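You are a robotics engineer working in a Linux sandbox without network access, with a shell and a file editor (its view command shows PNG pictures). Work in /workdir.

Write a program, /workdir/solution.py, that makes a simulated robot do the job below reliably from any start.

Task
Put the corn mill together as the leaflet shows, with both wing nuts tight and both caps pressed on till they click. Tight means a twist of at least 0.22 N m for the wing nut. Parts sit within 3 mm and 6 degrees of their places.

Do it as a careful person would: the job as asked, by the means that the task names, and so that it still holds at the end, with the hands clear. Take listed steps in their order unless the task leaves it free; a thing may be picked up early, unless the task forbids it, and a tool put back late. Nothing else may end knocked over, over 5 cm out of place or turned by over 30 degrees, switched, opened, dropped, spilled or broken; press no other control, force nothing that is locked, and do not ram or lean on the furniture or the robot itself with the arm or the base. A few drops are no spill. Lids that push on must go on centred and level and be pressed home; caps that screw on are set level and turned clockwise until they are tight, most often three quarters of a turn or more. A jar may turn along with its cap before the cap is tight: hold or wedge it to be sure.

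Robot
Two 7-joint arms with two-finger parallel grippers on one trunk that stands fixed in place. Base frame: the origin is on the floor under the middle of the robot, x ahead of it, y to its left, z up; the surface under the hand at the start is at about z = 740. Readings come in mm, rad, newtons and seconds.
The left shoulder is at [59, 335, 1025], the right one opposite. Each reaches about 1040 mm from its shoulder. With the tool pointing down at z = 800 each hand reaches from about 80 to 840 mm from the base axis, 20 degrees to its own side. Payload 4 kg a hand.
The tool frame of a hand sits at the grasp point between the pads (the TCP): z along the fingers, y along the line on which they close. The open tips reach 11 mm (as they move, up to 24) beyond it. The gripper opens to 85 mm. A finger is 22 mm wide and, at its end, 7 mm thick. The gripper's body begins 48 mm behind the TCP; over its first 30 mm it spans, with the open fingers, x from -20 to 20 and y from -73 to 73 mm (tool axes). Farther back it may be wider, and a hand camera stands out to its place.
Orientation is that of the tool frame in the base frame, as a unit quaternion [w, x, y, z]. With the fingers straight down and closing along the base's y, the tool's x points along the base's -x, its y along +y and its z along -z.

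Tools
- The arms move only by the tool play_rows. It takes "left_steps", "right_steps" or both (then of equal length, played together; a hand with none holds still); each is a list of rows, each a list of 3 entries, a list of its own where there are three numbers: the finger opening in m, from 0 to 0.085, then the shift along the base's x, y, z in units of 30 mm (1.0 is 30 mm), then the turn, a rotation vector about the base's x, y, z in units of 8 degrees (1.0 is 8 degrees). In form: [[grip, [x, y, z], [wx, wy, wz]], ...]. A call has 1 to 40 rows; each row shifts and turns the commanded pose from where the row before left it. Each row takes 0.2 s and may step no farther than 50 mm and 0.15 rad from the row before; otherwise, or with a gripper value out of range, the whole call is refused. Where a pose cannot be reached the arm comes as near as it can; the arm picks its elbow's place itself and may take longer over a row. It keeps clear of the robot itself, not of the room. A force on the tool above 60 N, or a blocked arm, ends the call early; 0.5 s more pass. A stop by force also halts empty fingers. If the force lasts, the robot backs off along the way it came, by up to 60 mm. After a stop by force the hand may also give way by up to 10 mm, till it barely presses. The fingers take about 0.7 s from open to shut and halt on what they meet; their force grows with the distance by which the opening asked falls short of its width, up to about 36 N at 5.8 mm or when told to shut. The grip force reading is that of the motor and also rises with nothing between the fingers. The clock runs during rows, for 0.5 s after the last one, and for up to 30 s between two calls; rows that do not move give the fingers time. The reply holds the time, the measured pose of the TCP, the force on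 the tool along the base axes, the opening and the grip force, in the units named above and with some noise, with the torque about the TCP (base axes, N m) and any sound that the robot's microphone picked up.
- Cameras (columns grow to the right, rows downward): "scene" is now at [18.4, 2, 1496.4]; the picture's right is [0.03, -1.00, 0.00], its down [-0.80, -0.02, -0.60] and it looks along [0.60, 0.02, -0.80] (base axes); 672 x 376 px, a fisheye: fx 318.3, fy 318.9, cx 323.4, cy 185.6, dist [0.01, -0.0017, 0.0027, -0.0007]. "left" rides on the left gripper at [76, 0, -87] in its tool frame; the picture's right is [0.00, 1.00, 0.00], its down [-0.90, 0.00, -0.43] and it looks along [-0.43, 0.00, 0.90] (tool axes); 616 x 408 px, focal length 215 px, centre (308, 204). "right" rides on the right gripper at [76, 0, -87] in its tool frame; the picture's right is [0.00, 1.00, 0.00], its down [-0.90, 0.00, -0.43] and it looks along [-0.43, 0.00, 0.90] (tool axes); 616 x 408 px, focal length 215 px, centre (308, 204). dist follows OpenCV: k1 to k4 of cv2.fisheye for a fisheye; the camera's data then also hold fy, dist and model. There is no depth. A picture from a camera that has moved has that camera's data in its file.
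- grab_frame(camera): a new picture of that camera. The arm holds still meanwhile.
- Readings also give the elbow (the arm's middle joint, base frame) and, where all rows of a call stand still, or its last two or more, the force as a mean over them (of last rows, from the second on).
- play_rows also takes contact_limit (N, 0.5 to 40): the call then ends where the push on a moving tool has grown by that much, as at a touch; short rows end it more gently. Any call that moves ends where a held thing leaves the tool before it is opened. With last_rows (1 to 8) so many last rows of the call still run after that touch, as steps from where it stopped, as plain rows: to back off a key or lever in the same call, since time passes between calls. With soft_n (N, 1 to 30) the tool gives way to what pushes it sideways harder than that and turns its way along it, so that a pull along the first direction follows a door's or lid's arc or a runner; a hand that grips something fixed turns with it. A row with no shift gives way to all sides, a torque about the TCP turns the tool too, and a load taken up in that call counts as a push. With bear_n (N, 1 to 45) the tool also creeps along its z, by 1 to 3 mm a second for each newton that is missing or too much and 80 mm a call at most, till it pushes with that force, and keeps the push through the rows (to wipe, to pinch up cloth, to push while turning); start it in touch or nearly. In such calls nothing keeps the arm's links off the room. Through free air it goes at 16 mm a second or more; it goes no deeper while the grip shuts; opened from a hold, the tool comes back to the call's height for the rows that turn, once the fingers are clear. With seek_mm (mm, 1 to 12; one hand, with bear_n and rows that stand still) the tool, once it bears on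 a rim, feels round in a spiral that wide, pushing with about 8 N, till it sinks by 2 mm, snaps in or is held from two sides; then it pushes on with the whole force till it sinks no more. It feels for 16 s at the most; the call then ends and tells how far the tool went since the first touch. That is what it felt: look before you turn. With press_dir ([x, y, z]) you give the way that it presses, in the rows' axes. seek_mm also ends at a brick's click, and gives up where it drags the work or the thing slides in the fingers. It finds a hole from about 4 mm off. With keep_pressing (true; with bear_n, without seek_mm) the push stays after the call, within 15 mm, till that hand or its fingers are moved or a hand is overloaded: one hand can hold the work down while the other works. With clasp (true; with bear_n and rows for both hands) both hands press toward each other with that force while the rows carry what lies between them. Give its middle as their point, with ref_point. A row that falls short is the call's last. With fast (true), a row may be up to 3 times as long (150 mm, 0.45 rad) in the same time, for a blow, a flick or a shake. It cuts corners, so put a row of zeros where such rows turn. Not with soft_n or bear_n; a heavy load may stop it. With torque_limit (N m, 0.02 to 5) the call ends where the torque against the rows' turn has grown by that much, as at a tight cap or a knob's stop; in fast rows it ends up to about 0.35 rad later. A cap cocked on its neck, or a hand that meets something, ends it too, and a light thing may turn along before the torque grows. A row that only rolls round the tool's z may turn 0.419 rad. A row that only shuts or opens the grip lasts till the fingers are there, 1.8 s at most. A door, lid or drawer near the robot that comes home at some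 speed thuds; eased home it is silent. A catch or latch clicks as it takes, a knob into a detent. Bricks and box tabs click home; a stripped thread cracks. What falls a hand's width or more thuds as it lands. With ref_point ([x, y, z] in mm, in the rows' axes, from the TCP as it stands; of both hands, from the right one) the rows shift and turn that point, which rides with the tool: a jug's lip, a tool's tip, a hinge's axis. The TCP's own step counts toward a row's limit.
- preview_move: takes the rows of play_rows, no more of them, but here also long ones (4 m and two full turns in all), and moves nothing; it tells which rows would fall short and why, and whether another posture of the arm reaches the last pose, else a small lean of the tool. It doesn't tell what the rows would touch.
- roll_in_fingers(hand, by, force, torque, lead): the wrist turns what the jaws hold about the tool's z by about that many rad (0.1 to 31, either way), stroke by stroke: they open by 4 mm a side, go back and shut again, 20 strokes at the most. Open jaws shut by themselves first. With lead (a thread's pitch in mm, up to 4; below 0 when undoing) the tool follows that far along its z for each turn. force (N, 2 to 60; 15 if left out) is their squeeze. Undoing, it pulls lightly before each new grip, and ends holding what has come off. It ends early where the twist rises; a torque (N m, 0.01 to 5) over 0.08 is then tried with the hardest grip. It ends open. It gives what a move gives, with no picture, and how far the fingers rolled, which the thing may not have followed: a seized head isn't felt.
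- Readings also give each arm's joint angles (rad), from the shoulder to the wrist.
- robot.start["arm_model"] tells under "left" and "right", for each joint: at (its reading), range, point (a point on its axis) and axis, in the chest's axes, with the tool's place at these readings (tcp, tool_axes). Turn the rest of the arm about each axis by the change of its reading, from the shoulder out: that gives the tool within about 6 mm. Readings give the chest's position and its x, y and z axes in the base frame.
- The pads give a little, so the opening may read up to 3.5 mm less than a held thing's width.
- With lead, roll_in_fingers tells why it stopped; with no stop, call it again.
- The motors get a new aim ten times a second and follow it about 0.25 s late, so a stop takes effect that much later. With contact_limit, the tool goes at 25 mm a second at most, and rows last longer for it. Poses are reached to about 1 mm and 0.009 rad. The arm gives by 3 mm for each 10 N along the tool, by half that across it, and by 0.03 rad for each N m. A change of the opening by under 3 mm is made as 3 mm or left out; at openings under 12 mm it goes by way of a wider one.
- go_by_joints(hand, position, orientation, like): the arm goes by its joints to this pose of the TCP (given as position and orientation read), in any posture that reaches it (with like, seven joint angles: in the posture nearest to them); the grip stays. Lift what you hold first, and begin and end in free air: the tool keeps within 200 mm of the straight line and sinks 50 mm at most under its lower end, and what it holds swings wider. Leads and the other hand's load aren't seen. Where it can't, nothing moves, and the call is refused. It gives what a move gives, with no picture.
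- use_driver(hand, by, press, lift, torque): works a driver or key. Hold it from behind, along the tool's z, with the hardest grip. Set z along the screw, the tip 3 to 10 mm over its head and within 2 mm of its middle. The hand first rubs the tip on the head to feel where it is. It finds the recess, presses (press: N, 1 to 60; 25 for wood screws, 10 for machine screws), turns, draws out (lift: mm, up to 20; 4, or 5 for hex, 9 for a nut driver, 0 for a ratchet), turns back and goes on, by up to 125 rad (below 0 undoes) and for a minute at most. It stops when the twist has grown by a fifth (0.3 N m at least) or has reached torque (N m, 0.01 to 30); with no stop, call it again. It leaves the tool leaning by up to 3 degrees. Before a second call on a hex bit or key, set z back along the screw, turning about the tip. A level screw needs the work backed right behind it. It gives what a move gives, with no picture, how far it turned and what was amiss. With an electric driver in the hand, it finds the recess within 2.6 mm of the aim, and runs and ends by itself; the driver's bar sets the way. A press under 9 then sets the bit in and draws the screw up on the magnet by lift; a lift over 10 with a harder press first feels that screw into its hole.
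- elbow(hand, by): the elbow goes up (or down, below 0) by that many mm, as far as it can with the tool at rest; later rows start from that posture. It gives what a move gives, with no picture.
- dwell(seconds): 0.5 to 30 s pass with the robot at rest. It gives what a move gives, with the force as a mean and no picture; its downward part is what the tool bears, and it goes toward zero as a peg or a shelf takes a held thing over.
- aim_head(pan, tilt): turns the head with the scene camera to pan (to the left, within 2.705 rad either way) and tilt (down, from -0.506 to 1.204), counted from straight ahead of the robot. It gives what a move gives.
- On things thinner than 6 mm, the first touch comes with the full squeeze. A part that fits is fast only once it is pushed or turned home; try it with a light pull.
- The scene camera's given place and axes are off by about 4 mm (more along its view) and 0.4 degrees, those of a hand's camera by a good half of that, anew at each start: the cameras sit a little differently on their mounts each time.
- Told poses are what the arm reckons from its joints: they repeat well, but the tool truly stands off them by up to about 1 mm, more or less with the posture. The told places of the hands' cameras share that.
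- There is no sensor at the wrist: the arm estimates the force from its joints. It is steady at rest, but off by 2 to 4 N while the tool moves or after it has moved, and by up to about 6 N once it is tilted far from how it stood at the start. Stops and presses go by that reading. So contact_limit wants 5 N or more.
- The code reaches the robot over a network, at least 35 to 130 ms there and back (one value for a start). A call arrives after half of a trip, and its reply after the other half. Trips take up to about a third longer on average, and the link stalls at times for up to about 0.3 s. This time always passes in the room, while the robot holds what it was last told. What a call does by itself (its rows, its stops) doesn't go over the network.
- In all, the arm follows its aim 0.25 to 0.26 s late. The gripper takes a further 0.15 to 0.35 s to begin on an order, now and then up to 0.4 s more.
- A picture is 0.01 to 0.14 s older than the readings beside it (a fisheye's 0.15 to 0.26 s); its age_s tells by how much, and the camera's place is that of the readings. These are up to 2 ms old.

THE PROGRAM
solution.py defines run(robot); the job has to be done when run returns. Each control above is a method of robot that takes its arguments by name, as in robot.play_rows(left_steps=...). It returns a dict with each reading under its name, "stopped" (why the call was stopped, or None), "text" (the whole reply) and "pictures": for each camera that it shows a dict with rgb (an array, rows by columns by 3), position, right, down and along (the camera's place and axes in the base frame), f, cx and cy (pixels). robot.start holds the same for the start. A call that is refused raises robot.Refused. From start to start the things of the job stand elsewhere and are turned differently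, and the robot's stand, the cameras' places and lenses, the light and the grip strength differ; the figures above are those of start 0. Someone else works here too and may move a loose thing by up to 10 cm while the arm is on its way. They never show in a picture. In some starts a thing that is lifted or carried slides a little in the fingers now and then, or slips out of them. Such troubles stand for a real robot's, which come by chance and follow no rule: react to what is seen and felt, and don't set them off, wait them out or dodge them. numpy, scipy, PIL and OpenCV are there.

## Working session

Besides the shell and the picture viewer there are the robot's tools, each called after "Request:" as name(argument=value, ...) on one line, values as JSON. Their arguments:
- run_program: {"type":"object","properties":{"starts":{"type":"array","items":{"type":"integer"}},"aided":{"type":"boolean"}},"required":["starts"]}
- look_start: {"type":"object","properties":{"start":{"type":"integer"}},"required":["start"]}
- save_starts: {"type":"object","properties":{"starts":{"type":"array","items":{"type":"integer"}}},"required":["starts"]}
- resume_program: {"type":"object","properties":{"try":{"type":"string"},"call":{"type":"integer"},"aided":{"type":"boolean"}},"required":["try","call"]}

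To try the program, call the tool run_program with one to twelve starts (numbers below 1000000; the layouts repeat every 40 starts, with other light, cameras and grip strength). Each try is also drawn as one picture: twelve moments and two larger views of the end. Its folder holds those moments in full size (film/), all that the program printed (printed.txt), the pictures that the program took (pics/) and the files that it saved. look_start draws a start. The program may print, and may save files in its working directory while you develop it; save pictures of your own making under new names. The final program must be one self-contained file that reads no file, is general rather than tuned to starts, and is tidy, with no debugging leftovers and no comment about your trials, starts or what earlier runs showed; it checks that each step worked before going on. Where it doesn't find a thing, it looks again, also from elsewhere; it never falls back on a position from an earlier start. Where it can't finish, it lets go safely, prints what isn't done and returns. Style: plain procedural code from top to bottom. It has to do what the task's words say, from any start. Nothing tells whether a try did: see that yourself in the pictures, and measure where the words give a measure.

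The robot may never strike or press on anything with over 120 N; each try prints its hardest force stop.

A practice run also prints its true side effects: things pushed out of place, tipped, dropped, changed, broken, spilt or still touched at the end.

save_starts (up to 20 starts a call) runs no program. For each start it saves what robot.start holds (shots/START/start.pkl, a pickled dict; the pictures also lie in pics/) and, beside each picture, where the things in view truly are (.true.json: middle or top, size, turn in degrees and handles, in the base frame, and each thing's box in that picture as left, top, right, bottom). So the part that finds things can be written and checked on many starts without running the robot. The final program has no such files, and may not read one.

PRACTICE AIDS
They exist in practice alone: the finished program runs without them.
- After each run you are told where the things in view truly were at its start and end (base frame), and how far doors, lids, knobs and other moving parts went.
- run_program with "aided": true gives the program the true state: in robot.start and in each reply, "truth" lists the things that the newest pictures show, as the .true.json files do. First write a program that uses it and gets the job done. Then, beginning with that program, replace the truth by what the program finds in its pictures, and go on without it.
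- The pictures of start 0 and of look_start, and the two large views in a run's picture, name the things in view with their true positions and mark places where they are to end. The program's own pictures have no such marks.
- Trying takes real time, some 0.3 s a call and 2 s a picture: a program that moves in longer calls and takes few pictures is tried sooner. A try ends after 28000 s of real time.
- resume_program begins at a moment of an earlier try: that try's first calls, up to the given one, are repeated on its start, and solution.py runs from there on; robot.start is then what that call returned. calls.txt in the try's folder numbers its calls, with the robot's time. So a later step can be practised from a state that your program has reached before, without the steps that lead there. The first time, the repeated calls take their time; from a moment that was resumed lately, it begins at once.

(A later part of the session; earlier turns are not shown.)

```bash
cd /workdir/dev; ls; wc -l src/*; cat build.py; cat t_main.py; cat dbg.py; cat lg
```

```text
ba.py
build.py
core.py
dbg.py
dims.py
kin.py
lg
lib0.py
meas.py
mont.py
src
t1.py
t2.py
t3.py
t_main.py
t_small.py
t_survey.py
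t_x.py
things1.pkl
tune.py
vw.py
zc.py
  239 src/10_parts.py
  201 src/20_fit.py
  191 src/30_find.py
  231 src/40_arm.py
   93 src/50_survey.py
  199 src/60_pick.py
  168 src/70_fit_on.py
  104 src/80_fasten.py
   33 src/90_job.py
 1459 total
# build.py final | build.py [last=N] [from=RUN:TAG] [extra.py ...]
import sys,glob,base64,pickle
src=''.join(open(f).read() for f in sorted(glob.glob('/workdir/dev/src/*.py')))
opt=dict(a.split('=') for a in sys.argv[1:] if '=' in a);extra=[a for a in sys.argv[1:] if a.endswith('.py')] or ['/workdir/dev/t_main.py']
if sys.argv[1:]==['final']:
    src=''.join(l for l in src.splitlines(True) if not l.rstrip().endswith('# DBG'))
else:
    state=None
    if 'from' in opt:
        r,t=opt['from'].split(':');d=glob.glob(f'/workdir/runs/{r}')[0];raw=open(f'{d}/ck{t}.pkl','rb').read();state=base64.b64encode(raw);print('resume',d.split('/')[-1],'call',pickle.loads(raw)[2])
    src+=open('/workdir/dev/dbg.py').read()+f'\n\nSTATE={state!r}\nLAST={opt.get("last",99)}\n'+''.join('\n\n'+open(f).read() for f in extra)
compile(src,'s','exec');open('/workdir/solution.py','w').write(src);print(src.count('\n'),'lines')
def run(robot):
    import traceback, base64
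    robot = spy(robot); job = new_job(robot); first = 0
    try:
        if STATE:
            state, first, DBG['calls'], DBG['n'] = pickle.loads(base64.b64decode(STATE)); job.update(state)
            for w in things_of(job,'washer'):
                if not w['fitted']: w['pose']=pose(*w['pose'][:3,3],yaw_of(job['base']['pose'])+90)
        else:
            survey(job)
        for step in STEPS[first:LAST + 1]:
            fit_part(job, step)
        if LAST + 1 < len(STEPS): checkpoint(job, STEPS[LAST + 1])
    except Exception:
        note(traceback.format_exc()); print(traceback.format_exc()[-300:])


np.set_printoptions(precision=2, suppress=True, linewidth=200, legacy='1.25')
DBG = {'n': 0, 'calls': 0, 'last': {}, 't': 0}
KNOWN = ('t:', 'left_', 'right_', 'chest', 'head pan', 'left joints', 'right joints', 'stops so far')


def note(*a):
    def f(x):
        if isinstance(x, np.ndarray) and x.shape == (4, 4):
            return '<%.1f %.1f %.1f yaw %.1f tilt %.1f>' % (*x[:3, 3], yaw_of(x), tilt_of(x))
        if isinstance(x, (float, np.floating)):
            return '%.4g' % x
        if isinstance(x, tuple):
            return '(' + ' '.join(map(f, x)) + ')'
        return ' '.join(str(x).split()) if isinstance(x, np.ndarray) else str(x)
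    with open('log.txt', 'a') as o:
        o.write(' '.join(map(f, a)) + '\n')


def spy(robot):
    class Spy:
        start = robot.start
        Refused = robot.Refused
        def __getattr__(self, name):
            def call(**k):
                r = getattr(robot, name)(**k)
                DBG['calls'] += 1
                DBG['last'] = r
                DBG['t'] = r.get('t', DBG['t'])
                return r
            return call
    return Spy()


def trace(job, hand, options):
    r = job['reply']
    extra = [l for l in r['text'].split('\n') if l and not l.startswith(KNOWN)]
    if options or extra or r['stopped']:
        note('    #%d' % DBG['calls'], r['t'], hand[0], ' '.join('%s=%s' % (k[:4], v) for k, v in options.items() if k not in ('press_dir', 'ref_point')), np.array(r[hand + '_position']), 'yaw %.1f' % yaw_of(tool_now(job, hand)), 'F', np.array(r[hand + '_force']), 'Tz', r[hand + '_torque'][2], 'gap', r[hand + '_finger_gap'], '|', ' / '.join(extra)[:300])


def keep(job, hand, picture, view):
    DBG['n'] += 1
    view['n'] = DBG['n']
    p = dict(picture, rgb=cv2.imencode('.png', picture['rgb'])[1])
    pickle.dump(dict(picture=p, hand=hand, tool=view['tool'], gap=view['gap'], mount=job['mounts'].get(hand, np.eye(4)), truth=DBG['last'].get('truth'), call=DBG['calls'],
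                     things=[dict(t) for t in job['things']]), open('v%03d.pkl' % DBG['n'], 'wb'))


def checkpoint(job, step):
    i = STEPS.index(step)
    tag = '%d%s' % (i, 'h' if any(job['loads'].values()) else '')
    note('== step', tag, step.kind, 'call', DBG['calls'], 't', DBG['t'])
    pickle.dump(({k: v for k, v in job.items() if k not in ('robot', 'reply')}, i, DBG['calls'], DBG['n']), open('ck%s.pkl' % tag, 'wb'))
#!/bin/bash
# lg [run] : short log
d=${1:-$(ls -d /workdir/runs/* | tail -1)}; [ -d "$d" ] || d=$(ls -d /workdir/runs/*$1 | tail -1)
grep -v -E "^   try|^found" $d/log.txt | sed -E 's/; the commanded pose.*//; s/stopped in row ([0-9]+) \((left|right) hand\)/STOP\1/; s/the force on the tool changed by as much as was asked/force/; s/the (left|right) tool went since the first touch/went/; s/ tilt 0.0//; s/ yaw -?0.0>/>/' | grep -v -E "cont=[0-9]+ .*\| $" | cut -c1-230
```

```bash
cd /workdir/dev; cat src/00*.py src/10_parts.py
```

```text
"""Puts the corn mill together in the leaflet's order.

Every part has a small solid model. The models' edges are fitted to the pictures
of the hand cameras to find a part, to see how it sits in the fingers and to see
that it is home. Lengths are mm, angles degrees, poses 4 x 4 matrices.
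"""
import collections
import itertools
import pickle  # DBG

import cv2
import numpy as np
from scipy.spatial.transform import Rotation

TABLE, MAT = 740.0, 750.0
UP = np.array([0.0, 0.0, 1.0])


# ---------------------------------------------------------------- poses

def pose(x=0.0, y=0.0, z=0.0, yaw=0.0, pitch=0.0):
    c, s = np.cos(np.radians(yaw)), np.sin(np.radians(yaw))
    cp, sp = np.cos(np.radians(pitch)), np.sin(np.radians(pitch))
    return np.array([[c * cp, -s, c * sp, x], [s * cp, c, s * sp, y],
                     [-sp, 0, cp, z], [0, 0, 0, 1.0]])


def inverse(frame):
    return np.linalg.inv(frame)


def apply(frame, points):
    return np.asarray(points) @ frame[:3, :3].T + frame[:3, 3]


def shifted(frame, by):
    return pose(*by) @ frame


def turned(frame, rotation_vector, about):
    turn = np.eye(4)
    turn[:3, :3] = cv2.Rodrigues(np.radians(rotation_vector).astype(float))[0]
    turn[:3, 3] = about - turn[:3, :3] @ about
    return turn @ frame


def turn_between(a, b):
    return Rotation.from_matrix(b[:3, :3] @ a[:3, :3].T).as_rotvec(degrees=True)


def yaw_of(frame):
    return np.degrees(np.arctan2(-frame[0, 1], frame[1, 1]))


def tilt_of(frame):
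    return np.degrees(np.arccos(np.clip(frame[2, 2], -1, 1)))


def wrap(angle, period=360.0):
    return (angle + period / 2) % period - period / 2


def length(vectors):
    return np.linalg.norm(vectors, axis=-1)


def unit(vectors):
    return vectors / (length(vectors)[..., None] + 1e-9)


# ---------------------------------------------------------------- solid models

def rod(radius, z0, z1, x=0.0, top=None):
    return {'x': x, 'r': (radius, top or radius), 'z': (z0, z1)}


def slab(corners, z0, z1, slant=0.0):
    corners = np.array(corners, float)
    normals = unit(np.roll(corners, -1, 0) - corners) @ [[0, -1], [1, 0]]
    return {'corners': corners, 'normals': normals, 'slant': np.array([slant, 0]),
            'offsets': (normals * corners).sum(1), 'z': (z0, z1)}


def block(long, wide, z0, z1, x=0.0, slant=0.0):
    a, b = long / 2, wide / 2
    return slab([(x + a, -b), (x + a, b), (x - a, b), (x - a, -b)], z0, z1, slant)


def hole(shape):
    return dict(shape, hole=True)


POST_X, PIN_X = 98.0, 90.0
OCTAGON = [(115.5, -30), (115.5, 30), (60, 61.5), (-60, 61.5),
           (-115.5, 30), (-115.5, -30), (-60, -61.5), (60, -61.5)]

# Each part from the middle of its foot; a hole cuts the shapes that come before it.
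SHAPES = {
    'base': [slab(OCTAGON, 0, 15.4), rod(23, 15.4, 22), block(19.7, 19.7, 22, 31),
             rod(3.9, 15.4, 164.5, POST_X), rod(3.9, 15.4, 164.5, -POST_X)],
    'pan': [rod(76, 0, 36), hole(rod(73, 3, 37)), hole(rod(24.6, -1, 3.01))],
    'bed stone': [rod(49.8, 0, 23.5), rod(12.8, 23.5, 38), hole(rod(7.3, 10, 39))],
    'bush': [rod(11, 12, 20), rod(6.7, 0, 12), hole(rod(5.2, -1, 21))],
    'spindle': [rod(4.9, 0, 110), block(12, 12, 20, 37.5), block(7, 7, 110, 132.5),
                rod(2.8, 132.5, 143.5)],
    'runner stone': [rod(49.9, 0, 23.5), rod(27.3, 23.5, 38), hole(rod(21.2, -1, 39)),
                     rod(13.2, 24, 38), block(44, 8, 24, 38), hole(block(12.8, 12.8, -1, 39))],
    'worm': [rod(11, 2, 26), rod(9.3, 0, 30), hole(rod(5.3, -1, 31))],
    'hopper': [rod(52, 44, 60), rod(32, 14, 44, top=51.5), rod(32, 0, 14), hole(rod(49, 44, 61)),
               hole(rod(29, 14, 44.01, top=49)), hole(rod(29, -1, 14.01))],
    'tube': [rod(8.9, 0, 122), hole(rod(4.9, -1, 123))],
    'bridge': [block(228, 32, 0, 10), hole(rod(7.3, -1, 11)),
               hole(rod(4.6, -1, 11, POST_X)), hole(rod(4.6, -1, 11, -POST_X))],
    'washer': [rod(8, 0, 1.6), hole(rod(4.3, -1, 3))],
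    'wing nut': [block(7.6, 3.6, 6.6, 19.4, 10.2, 0.3), block(7.6, 3.6, 6.6, 19.4, -10.2, -0.3),
                 rod(8.4, 0, 10.6), hole(rod(4.5, -1, 11))],
    'crank': [block(148, 14, 13, 20, 26), rod(15.8, 9, 33.5, -48), rod(11, 0, 20),
              rod(3.9, 20, 66, PIN_X), rod(2.5, 66, 75, PIN_X), hole(block(7.6, 7.6, -1, 21))],
    'black cap': [rod(10.3, 0, 14), rod(10, 14, 18, top=5)],
    'grip': [rod(11.9, 0, 43.5), hole(rod(4.5, -1, 45))],
    'blue cap': [rod(8, 0, 13), rod(7.7, 13, 16, top=4)],
}
SOLIDS = {kind: [shape for shape in SHAPES[kind] if 'hole' not in shape] for kind in SHAPES}


def shape_distance(shape, points):
    z0, z1 = shape['z']
    z = points[..., 2]
    if 'r' in shape:
        flat = np.hypot(points[..., 0] - shape['x'], points[..., 1])
        flat = flat - np.interp(z, shape['z'], shape['r'])
    else:
        flat = points[..., :2] - (z[..., None] - z0) * shape['slant']
        flat = (flat @ shape['normals'].T - shape['offsets']).max(-1)
    return np.maximum(flat, np.maximum(z0 - z, z - z1))


def part_distance(kind, points):
    """About how far points of the part's frame are from it; below 0 inside."""
    distance = np.inf
    for shape in SHAPES[kind]:
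        if 'hole' in shape:
            distance = np.maximum(distance, -shape_distance(shape, points))
        else:
            distance = np.minimum(distance, shape_distance(shape, points))
    return distance


def contour(shape, z, spacing):
    """Points round a shape at the height z, with their outward normals."""
    if 'r' in shape:
        radius = np.interp(z, shape['z'], shape['r'])
        count = int(np.clip(2 * np.pi * radius / spacing, 12, 72))
        angles = np.arange(count) * 2 * np.pi / count
        normals = np.c_[np.cos(angles), np.sin(angles)]
        points = normals * radius + [shape['x'], 0]
    else:
        points, normals = [], []
        corners = shape['corners'] + (z - shape['z'][0]) * shape['slant']
        for a, b, normal in zip(corners, np.roll(corners, -1, 0), shape['normals']):
            count = int(np.clip(length(b - a) / spacing, 4, 36))
            points += [a + (b - a) * (i + 1) / (count + 1) for i in range(count)]
            normals += [normal] * count
    return np.c_[points, np.full(len(points), z)], np.c_[normals, np.zeros(len(points))]


def level_edges(kind):
    """Points and directions of the edges that are level when the part stands."""
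    heights = sorted({round(z, 1) for shape in SHAPES[kind] for z in shape['z']})
    found = []
    for shape, z in itertools.product(SHAPES[kind], heights):
        if shape['z'][0] <= z <= shape['z'][1]:
            points, normals = contour(shape, z, 1.8)
            inside = sum(part_distance(kind, points + a * normals + b * UP) < 0
                         for a in (-0.4, 0.4) for b in (-0.15, 0.15))
            found.append(np.c_[points, np.cross(UP, normals)][inside % 2 == 1])
    return np.unique(np.vstack(found).round(3), axis=0)


def upright_edges(kind, eye):
    """Corners and flanks of the part's solids, as seen from eye in its frame."""
    found = [np.zeros((0, 6))]
    for solid in SOLIDS[kind]:
        z0, z1 = solid['z']
        if z1 - z0 < 5:
            continue
        if 'r' in solid:
            middle = np.array([solid['x'], 0])
            toward = eye[:2] - middle
            spread = np.arccos(min(1.0, max(solid['r']) / (length(toward) + 1e-9)))
            angles = np.arctan2(toward[1], toward[0]) + np.array([-spread, spread])
            sides = np.c_[np.cos(angles), np.sin(angles)] if spread > 0.3 else []
            lines = [[middle + side * r for r in solid['r']] for side in sides]
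        else:
            lines = [[corner, corner + (z1 - z0) * solid['slant']] for corner in solid['corners']]
        count = int(min((z1 - z0) / 2.5, 30))
        for low, high in lines:
            a, b = np.r_[low, z0], np.r_[high, z1]
            points = np.linspace(a, b, count + 2)[1:-1]
            if abs(unit(eye - a) @ unit(b - a)) < 0.985:
                found.append(np.c_[points, np.tile(unit(b - a), (count, 1))])
    return np.vstack(found)


def hull_points(kind):
    """Points all over the part's outside, to keep the hand clear of it."""
    found = []
    for solid in SOLIDS[kind]:
        z0, z1 = solid['z']
        found += [contour(solid, z, 6)[0] for z in np.linspace(z0, z1, int((z1 - z0) / 12) + 2)]
    return np.vstack(found)


EDGES = {kind: level_edges(kind) for kind in SHAPES}
HULLS = {kind: hull_points(kind) for kind in SHAPES}
HEIGHTS = {kind: HULLS[kind][:, 2].max() for kind in SHAPES}
RADII = {kind: length(HULLS[kind][:, :2]).max() for kind in SHAPES}


def tip_reach(gap):
    """How far the finger tips reach beyond the TCP; they swing on 57 mm links."""
    return 24 - 57 + np.sqrt(57 ** 2 - (gap / 2 - 6) ** 2)


def hand_distance(points, gap):
    """About how far points of the tool frame are from the hand and its camera."""
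    tip, inner = tip_reach(gap), gap / 2
    boxes = np.array([
        (-11, inner, tip - 38, 11, inner + 7, tip),
        (-11, inner, tip - 45, 11, inner + 15, tip - 16),
        (-19, inner, -48, 19, inner + 32, tip - 38),
        (-19, min(inner, inner / 2 + 4), -48, 19, min(inner + 48, 73), tip - 50),
        (-20, -73, -78, 20, 73, -48),
        (-38, -73, -105, 38, 73, -78),
        (-46, -46, -350, 46, 46, -105),
        (61, -15, -118, 99, 15, -82),
        (0, -48, -185, 75, 48, -140)])
    folded = np.stack([points[..., 0], abs(points[..., 1]), points[..., 2]], -1)
    return np.min([np.maximum(box[:3] - folded, folded - box[3:]).max(-1) for box in boxes], 0)cat: 'src/00*.py': No such file or directory
```

```bash
cd /workdir/dev; cat src/20_fit.py src/30_find.py
```

```text
# ---------------------------------------------------------------- fitting models to pictures

def make_view(picture, tool=None, gap=85.0, mount=np.eye(4)):
    """A picture with its camera's pose; mount corrects the pose that is told."""
    camera = pose(*picture['position'])
    axes = np.c_[picture['right'], picture['down'], picture['along']]
    camera[:3, :3] = Rotation.from_matrix(axes).as_matrix()
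    rgb = cv2.GaussianBlur(np.float32(picture['rgb']), (0, 0), 0.7)
    return {'rgb': rgb, 'camera': camera @ mount, 'tool': tool, 'gap': gap, 'fields': {},
            'focal': np.array([picture['f'], picture.get('fy', picture['f'])]),
            'centre': np.array([picture['cx'], picture['cy']]) - 0.5,
            'fisheye': picture['dist'] if picture.get('model') == 'fisheye' else None}


def project(view, points):
    local = (points - view['camera'][:3, 3]) @ view['camera'][:3, :3]
    if view['fisheye'] is None:
        scale = 1 / np.maximum(local[..., 2], 1.0)
    else:
        radius = length(local[..., :2]) + 1e-9
        angle = np.arctan2(radius, local[..., 2])
        scale = angle * np.polyval([*view['fisheye'][::-1], 1], angle ** 2) / radius
    return view['centre'] + view['focal'] * local[..., :2] * scale[..., None]


def sample(image, pixels):
    flat = np.float32(pixels).reshape(-1, 2)
    padded = np.resize(flat, (len(flat) // 1024 + 1, 1024, 2))
    values = cv2.remap(image, padded, None, cv2.INTER_LINEAR, borderMode=cv2.BORDER_REPLICATE)
    return values.reshape(-1, *image.shape[2:])[:len(flat)].reshape(pixels.shape[:-1] + image.shape[2:])


def in_sight(view, points, things):
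    """Which points are in the picture and hidden neither by the hand nor by things."""
    pixels = project(view, points)
    seen = ((pixels > 5) & (pixels < np.array(view['rgb'].shape[1::-1]) - 6)).all(-1)
    to_eye = view['camera'][:3, 3] - points
    steps = np.r_[0.8, 1.6, np.arange(2.5, 60, 2.5), np.arange(60, 220, 5)]
    steps = np.minimum(steps, length(to_eye)[:, None] - 10)
    rays = points[:, None] + unit(to_eye)[:, None] * steps[..., None]
    for kind, frame in things:
        local = apply(inverse(frame), rays)
        near = seen & (length(local[..., :2]) < RADII[kind]).any(1)
        seen[near] = (part_distance(kind, local[near]) > -0.08).all(1)
    if view['tool'] is not None:
        steps = np.minimum(np.arange(30, 150, 3), length(to_eye)[:, None] - 1)
        rays = view['camera'][:3, 3] - unit(to_eye)[:, None] * steps[..., None]
        local = apply(inverse(view['tool']), rays[seen])
        seen[seen] = (hand_distance(local, view['gap']) > 0.9).all(1)
    return seen


def visible_edges(view, kind, frame, others=()):
    """Points and directions, in the part's frame, of the edges that the view shows."""
    eye = apply(inverse(frame), view['camera'][:3, 3])
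    edges = np.vstack([EDGES[kind], upright_edges(kind, eye)])
    return edges[in_sight(view, apply(frame, edges[:, :3]), [(kind, frame), *others])]


def edge_pixels(view, edges, frame):
    """Where edges fall in the picture, and the directions across them."""
    pixels = project(view, apply(frame, edges[:, :3]))
    along = project(view, apply(frame, edges[:, :3] + 0.2 * edges[:, 3:])) - pixels
    return pixels, unit(along) @ [[0, -1], [1, 0]]


def contrast_image(view):
    """Brightness and two colour differences, on a scale that shade changes little."""
    if 'contrast' not in view:
        mix = np.float32([[0.33, 0.34, 0.33], [0.8, -0.8, 0], [0.3, 0.3, -0.6]])
        view['contrast'] = cv2.transform(np.log(view['rgb'] + 25), mix)
    return view['contrast']


def edge_directions(image):
    """For each pixel, how clearly an edge runs there and its doubled angle."""
    gx = cv2.Scharr(image, -1, 1, 0, scale=1 / 32)
    gy = cv2.Scharr(image, -1, 0, 1, scale=1 / 32)
    xx, yy, xy = (np.einsum('ijc,ijc->ij', a, b) for a, b in ((gx, gx), (gy, gy), (gx, gy)))
    return np.dstack([xx - yy, 2 * xy]) / (xx + yy + 0.04 ** 2)[..., None]


def edge_field(view, blur):
    if blur not in view['fields']:
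        view['fields'][blur] = cv2.GaussianBlur(edge_directions(contrast_image(view)), (0, 0), blur)
    return view['fields'][blur]


def edge_scores(view, edges, frame, shifts, blur):
    """For each shift of the part, the summed agreement of its edges with the picture."""
    across = edge_pixels(view, edges, frame)[1]
    doubled = np.c_[across[:, 0] ** 2 - across[:, 1] ** 2, 2 * across[:, 0] * across[:, 1]]
    pixels = project(view, apply(frame, edges[:, :3]) + shifts[:, None])
    return np.einsum('spc,pc->s', sample(edge_field(view, blur), pixels), doubled)


def match(views, kind, frame, others=()):
    """From 0 to 1: how well the pictures show the part at this pose."""
    total, count = 0.0, 0
    for view in views:
        edges = visible_edges(view, kind, frame, others)
        total += edge_scores(view, edges, frame, np.zeros((1, 3)), 0.5)[0]
        count += len(edges)
    return total / max(count, 12)


def edge_offsets(view, pixels, across, reach):
    """How many pixels off the picture's edge lies at each point, and its weight."""
    steps = np.arange(-reach - 1, reach + 1.01, 0.25)
    lines = pixels[:, None] + steps[:, None] * across[:, None]
    along = across[:, None] @ [[0, -1], [1, 0]]
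    colours = sum(sample(view['rgb'], lines + k * along) for k in (-1, 0, 1)) / 3
    change = (colours[:, 4:] - colours[:, :-4]) / (colours.mean((1, 2))[:, None, None] + 25)
    slope = length(change + 1.5 * (change - change.mean(2, keepdims=True))) / 1.7
    steps, middle = steps[3:-3], slope[:, 1:-1]
    peaks = (middle >= slope[:, :-2]) & (middle > slope[:, 2:])
    best = (peaks * np.sqrt(middle) * np.exp(-(steps / reach) ** 2)).argmax(1)
    rows = np.arange(len(pixels))
    strength = middle[rows, best] * peaks[rows, best]
    crest = np.maximum(middle - 0.75 * strength[:, None], 0) * (abs(steps - steps[best, None]) < 1.1)
    offsets = (crest * steps).sum(1) / (crest.sum(1) + 1e-9)
    return offsets, strength ** 2 / (strength ** 2 + 0.08 ** 2)


def edge_equations(view, edges, frame, pivot, reach):
    """Weighted linear equations for the shift and the turn about pivot that fit a view."""
    pixels, across = edge_pixels(view, edges, frame)
    offsets, weights = edge_offsets(view, pixels, across, reach)
    points = apply(frame, edges[:, :3])
    by_shift = np.stack([((project(view, points + 0.1 * axis) - pixels) * across).sum(1) / 0.1
                         for axis in np.eye(3)], 1)
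    by_turn = np.radians(np.cross(points - pivot, by_shift))
    weights = np.sqrt(weights / (1 + (offsets / (0.3 * reach)) ** 2))
    return np.c_[by_shift, by_turn] * weights[:, None], offsets * weights


def refine(views, kind, frame, slack, others=(), axes=None, reaches=(4, 3, 2, 2, 1.5, 1.5)):
    """Fits the pose; slack tells how freely it shifts along and turns about the axes."""
    axes = pose(*frame[:3, 3]) if axes is None else axes
    basis = np.kron(np.eye(2), axes[:3, :3]) * slack
    moved = np.zeros(6)
    for step, reach in enumerate(reaches):
        if step % 3 == 0:
            edges = [visible_edges(view, kind, frame, others) for view in views]
        equations = [edge_equations(view, shown, frame, axes[:3, 3], reach)
                     for view, shown in zip(views, edges)]
        a = np.vstack([rows for rows, _ in equations]) @ basis
        b = np.concatenate([values for _, values in equations])
        change = np.linalg.solve(a.T @ a + np.eye(6), a.T @ b - moved)
        moved += change
        change = basis @ change
        frame = shifted(turned(frame, change[3:], axes[:3, 3]), change[:3])
    return frame


def search(views, kind, frame, span, step, turns=(0,), others=(), blur=1.0):
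    """The best pose on a level grid of shifts and turns round frame."""
    line = np.arange(-span, span + 0.01, step)
    shifts = np.array([(x, y, 0) for x in line for y in line])
    best = (-np.inf, frame)
    for turn in turns:
        trial = frame @ pose(yaw=turn)
        edges = [visible_edges(view, kind, trial, others) for view in views]
        edges = [shown[::len(shown) // 150 + 1] for shown in edges]
        scores = sum(edge_scores(view, shown, trial, shifts, blur) for view, shown in zip(views, edges))
        scores = scores / max(sum(map(len, edges)), 12)
        if scores.max() > best[0]:
            best = (scores.max(), shifted(trial, shifts[scores.argmax()]))
    return best[1]


def fit_mount(views, things):
    """The correction of a camera's told pose that makes its views of standing things agree."""
    views = [dict(view) for view in views]
    kinds, frames = [kind for kind, _ in things], [frame for _, frame in things]
    edges = [[visible_edges(view, *thing, things[:i] + things[i + 1:])
              for i, thing in enumerate(things)] for view in views]
    size = 6 + 3 * len(things)
    stiffness = np.diag(1 / np.r_[[2.0] * 3, [0.2] * 3, [20.0] * (size - 6)] ** 2)
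    mount, moved = np.eye(4), np.zeros(size)
    for reach in (7, 6, 5, 4, 3, 3, 2, 2, 1.5, 1.5):
        normal, right = stiffness.copy(), -stiffness @ moved
        for (view, shown), i in itertools.product(zip(views, edges), range(len(things))):
            rows, values = edge_equations(view, shown[i], frames[i], frames[i][:3, 3], reach)
            camera = view['camera']
            about_eye = rows[:, 3:] + np.radians(np.cross(frames[i][:3, 3] - camera[:3, 3], rows[:, :3]))
            a = np.zeros((len(rows), size))
            a[:, :6] = -np.c_[rows[:, :3] @ camera[:3, :3], about_eye @ camera[:3, :3]]
            a[:, 6 + 3 * i:9 + 3 * i] = rows[:, [0, 1, 5]]
            normal, right = normal + a.T @ a, right + a.T @ values
        change = np.linalg.solve(normal, right)
        moved += change
        nudge = shifted(turned(np.eye(4), change[3:6], np.zeros(3)), change[:3])
        mount = mount @ nudge
        for view in views:
            view['camera'] = view['camera'] @ nudge
        frames = [shifted(frame, (x, y, 0)) @ pose(yaw=turn)
                  for frame, (x, y, turn) in zip(frames, change[6:].reshape(-1, 3))]
    return mount, frames


# ---------------------------------------------------------------- finding the parts

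# raised: height of its foot over the mat; period: the turn after which it looks the same
# (0 if round); usual: the match of a true fit; circles: telling ones, as (radius, height).
Look = collections.namedtuple('Look', 'count colour raised period usual circles')
LOOKS = {
    'base': Look(1, 'red', 0, 180, 0.65, [(23, 22), (40, 15)]),
    'bridge': Look(1, 'red', 7, 180, 0.75, [(7.3, 10), (16, 10)]),
    'crank': Look(1, 'red', 0, 360, 0.65, [(11, 20)]),
    'pan': Look(1, None, 0, 0, 0.65, [(75, 36), (24.6, 2)]),
    'hopper': Look(1, None, 0, 0, 0.65, [(51, 60), (29, 5)]),
    'runner stone': Look(1, None, 0, 180, 0.65, [(50, 23.5), (21.2, 38)]),
    'bed stone': Look(1, None, 0, 0, 0.7, [(50, 23.5), (7.3, 38)]),
    'tube': Look(2, 'black', 0, 0, 0.7, [(9, 122), (9, 60)]),
    'worm': Look(1, 'green', 0, 0, 0.7, [(10, 28)]),
    'grip': Look(1, 'brown', 0, 0, 0.72, [(12, 44)]),
    'bush': Look(2, 'brown', 0, 0, 0.7, [(11, 20)]),
    'wing nut': Look(2, 'brown', 0, 180, 0.42, [(8.4, 10)]),
    'blue cap': Look(1, 'blue', 0, 0, 0.6, [(8, 8)]),
    'black cap': Look(1, 'black', 0, 0, 0.65, [(10, 8)]),
    'spindle': Look(1, None, 0, 90, 0.4, []),
    'washer': Look(2, None, 7, 0, 0.58, [(8, 1.6), (4.3, 1.6)]),
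}
CELL = 2.0
FAIR, SURE = 0.55, 0.85
METALS = ('bush', 'wing nut')


def colour_map(view, colour):
    """From 0 to 1, how much each pixel has the colour; the bright pixels count as white."""
    if colour not in view['fields']:
        pixels = view['rgb'][::4, ::4].reshape(-1, 3)
        pixels = pixels[pixels.max(1) < 250]
        white = np.median(pixels[pixels.sum(1) >= np.percentile(pixels.sum(1), 75)], 0)
        r, g, b = cv2.split(np.log((view['rgb'] + 8) / (white + 8)))
        margin = {'red': lambda: np.minimum(r - 2 * g + b, r - g) - 0.2,
                  'brown': lambda: np.minimum(np.minimum(g - b - 0.2, r - g + 0.05), 2 * g - b - r + 0.25),
                  'green': lambda: np.minimum(g - r - 0.15, g - b),
                  'blue': lambda: np.minimum(b - g - 0.22, g - r),
                  'black': lambda: (cv2.morphologyEx(r, cv2.MORPH_BLACKHAT, np.ones((71, 71))) - 0.6) / 3
                  }[colour]()
        view['fields'][colour] = np.clip(margin / 0.15, 0, 1)
    return view['fields'][colour]


def colour_share(view, kind, frame, others=()):
    """How much of the part's place in the picture has its colour."""
    points = apply(frame, HULLS[kind][::len(HULLS[kind]) // 60 + 1] * 0.8)
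    points = points[in_sight(view, points, others)]
    return sample(colour_map(view, LOOKS[kind].colour), project(view, points)).sum() / max(len(points), 5)


def likeness(views, kind, frame, others=()):
    """About 1 where the pictures show the part at this pose; glare may hide a metal's colour."""
    score = match(views, kind, frame, others) / LOOKS[kind].usual
    if LOOKS[kind].colour:
        least = 0.7 if kind in METALS else 0.2
        score *= min(1.0, least + 2 * max(colour_share(view, kind, frame, others) for view in views))
    return score


def outlook(view, points):
    """How well a view is placed to show points: near, from above and past the hand."""
    if 'open' not in view['fields']:
        mask = np.zeros(view['rgb'].shape[:2], np.float32)
        mask[6:-6 if view['tool'] is None else 245, 6:-6] = 1
        view['fields']['open'] = mask
    to_eye = view['camera'][:3, 3] - points
    sharpness = (view['focal'][0] * to_eye[..., 2] / (to_eye ** 2).sum(-1)) ** 2
    return sample(view['fields']['open'], project(view, points)) * sharpness


def best_views(views, kind, place):
    ends = np.array([place, place + HEIGHTS[kind] * UP])
    return sorted(views, key=lambda view: -outlook(view, ends).min())[:3 if LOOKS[kind].circles else 5]


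def slender_places(views, kind, region):
    """The places in region (x0, y0, x1, y1), best first, with a thin part's flanks."""
    fits = []
    for x, y in itertools.product(*(np.arange(region[i] + 25, region[i + 2], 60) for i in (0, 1))):
        near = best_views(views, kind, np.array([x, y, MAT]))
        frame = search(near, kind, pose(x, y, MAT), 30, 2)
        fits.append((match(near, kind, frame), frame[:3, 3]))
    return [place for _, place in sorted(fits, key=lambda fit: -fit[0])]


def circle_scores(views, kind, feet):
    """For a grid of places, how well the pictures show the part's circles and colour there."""
    total, weights = 0.0, 0.03
    for view, (radius, height) in itertools.product(views, LOOKS[kind].circles):
        plane = feet + height * UP
        pixels = project(view, plane)
        reach = int(radius / CELL) + 3
        v, u = np.mgrid[-reach:reach + 1, -reach:reach + 1]
        ring = np.exp(-(np.hypot(u, v) - radius / CELL) ** 2 / 1.2)
        kernel = ring / ring.sum() * np.exp(2j * np.arctan2(v, u))
        field = edge_directions(sample(contrast_image(view), pixels))
        score = cv2.filter2D(field[..., 0], -1, kernel.real) + cv2.filter2D(field[..., 1], -1, kernel.imag)
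        if LOOKS[kind].colour:
            disc = np.hypot(u, v) <= radius / CELL
            share = cv2.filter2D(sample(colour_map(view, LOOKS[kind].colour), pixels), -1, disc / disc.sum())
            score = (score + 0.3) * (share + (0.4 if kind in METALS else 0.1))
        weight = outlook(view, plane)
        total, weights = total + weight * score, weights + weight
    return total / weights


def round_places(views, kind, region):
    """The places in region (x0, y0, x1, y1), best first, with the part's circles and colour."""
    x, y = np.mgrid[region[0]:region[2]:CELL, region[1]:region[3]:CELL]
    feet = np.dstack([x, y, np.full_like(x, MAT + LOOKS[kind].raised)])
    score = np.maximum(circle_scores(views, kind, feet), circle_scores(views, kind, feet + (TABLE - MAT) * UP))
    peaks = (score == cv2.dilate(score, np.ones((11, 11)))) & (score > 0.04)
    return feet[peaks][np.argsort(-score[peaks])]


def is_taken(place, known):
    footprints = (cv2.convexHull(np.float32(apply(frame, HULLS[kind])[:, :2])) for kind, frame in known)
    return any(cv2.pointPolygonTest(footprint, place[:2], True) > -4 for footprint in footprints)


def standing_slack(kind, height=0.0):
    return [5, 5, height, 0, 0, 10 if LOOKS[kind].period else 0]


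def colour_search(views, kind, place, span):
    """The pose near place at which a long part covers most of its colour."""
    line = np.arange(-span, span + 0.01, 4)
    shifts = place + np.array([(x, y, 0) for x in line for y in line])
    hull = HULLS[kind][HULLS[kind][:, 2] < 35][::3] * [0.94, 0.8, 1]
    best = (-1.0, None)
    for yaw in range(0, LOOKS[kind].period, 4):
        points = apply(pose(yaw=yaw), hull) + shifts[:, None]
        shares = sum(sample(colour_map(view, LOOKS[kind].colour), project(view, points)).mean(1) for view in views)
        if shares.max() > best[0]:
            best = (shares.max(), pose(*shifts[shares.argmax()], yaw))
    return best[1]


def fit_near(views, kind, frame, turns, known):
    """The likeness and pose of a part that stands within a few mm of frame."""
    frame = search(views, kind, frame, 8, 2, turns, known, 1.3)
    frame = refine(views, kind, frame, standing_slack(kind), known, reaches=(3, 2, 1.5))
    return likeness(views, kind, frame, known), frame


def best_fit(fits):
    return max(fits, key=lambda fit: fit[0])


def fit_standing(views, kind, place, known):
    """Like fit_near, for a part turned any way, on the mat or beside it."""
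    fits = []
    for level in (MAT,) if kind == 'base' else (MAT, TABLE):
        frame = pose(*place[:2], level + LOOKS[kind].raised)
        turns = np.arange(0, LOOKS[kind].period or 1, 15)
        if RADII[kind] > 90:
            frame, turns = colour_search(views[:2], kind, frame[:3, 3], 52), (-4, -2, 0, 2, 4)
            frame = search(views, kind, frame, 30, 3, turns, known, 1.3)
        fits.append(fit_near(views, kind, frame, turns, known))
    return best_fit(fits)


def identify(views, kind, place, known):
    """Like fit_standing, with a likeness of 0 where another kind of part fits better."""
    score, frame = fit_standing(views, kind, place, known)
    rivals = [other for other in LOOKS if other != kind and LOOKS[other].colour == LOOKS[kind].colour == 'brown']
    if score > FAIR and any(fit_standing(views, other, place, known)[0] > score for other in rivals):
        return 0.0, frame
    return score, frame


def find_parts(views, kind, count, region, known):
    """The poses of up to count standing parts of a kind, apart from the known things."""
    places = (round_places if LOOKS[kind].circles else slender_places)(views, kind, region)
    fits = []
    for place in itertools.islice((place for place in places if not is_taken(place, known)), count + 5):
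        score, frame = identify(best_views(views, kind, place), kind, place, known)
        note('   try', kind, place[:2], round(score, 2), frame[:3, 3])  # DBG
        if score > FAIR and not is_taken(frame[:3, 3], known):
            fits.append((score, frame))
        found = []
        for score, frame in sorted(fits, key=lambda fit: -fit[0]):
            if len(found) < count and not is_taken(frame[:3, 3], [(kind, other) for other in found]):
                found.append(frame)
                if len(found) == count and score > SURE:
                    return found
    return found if fits else []
```

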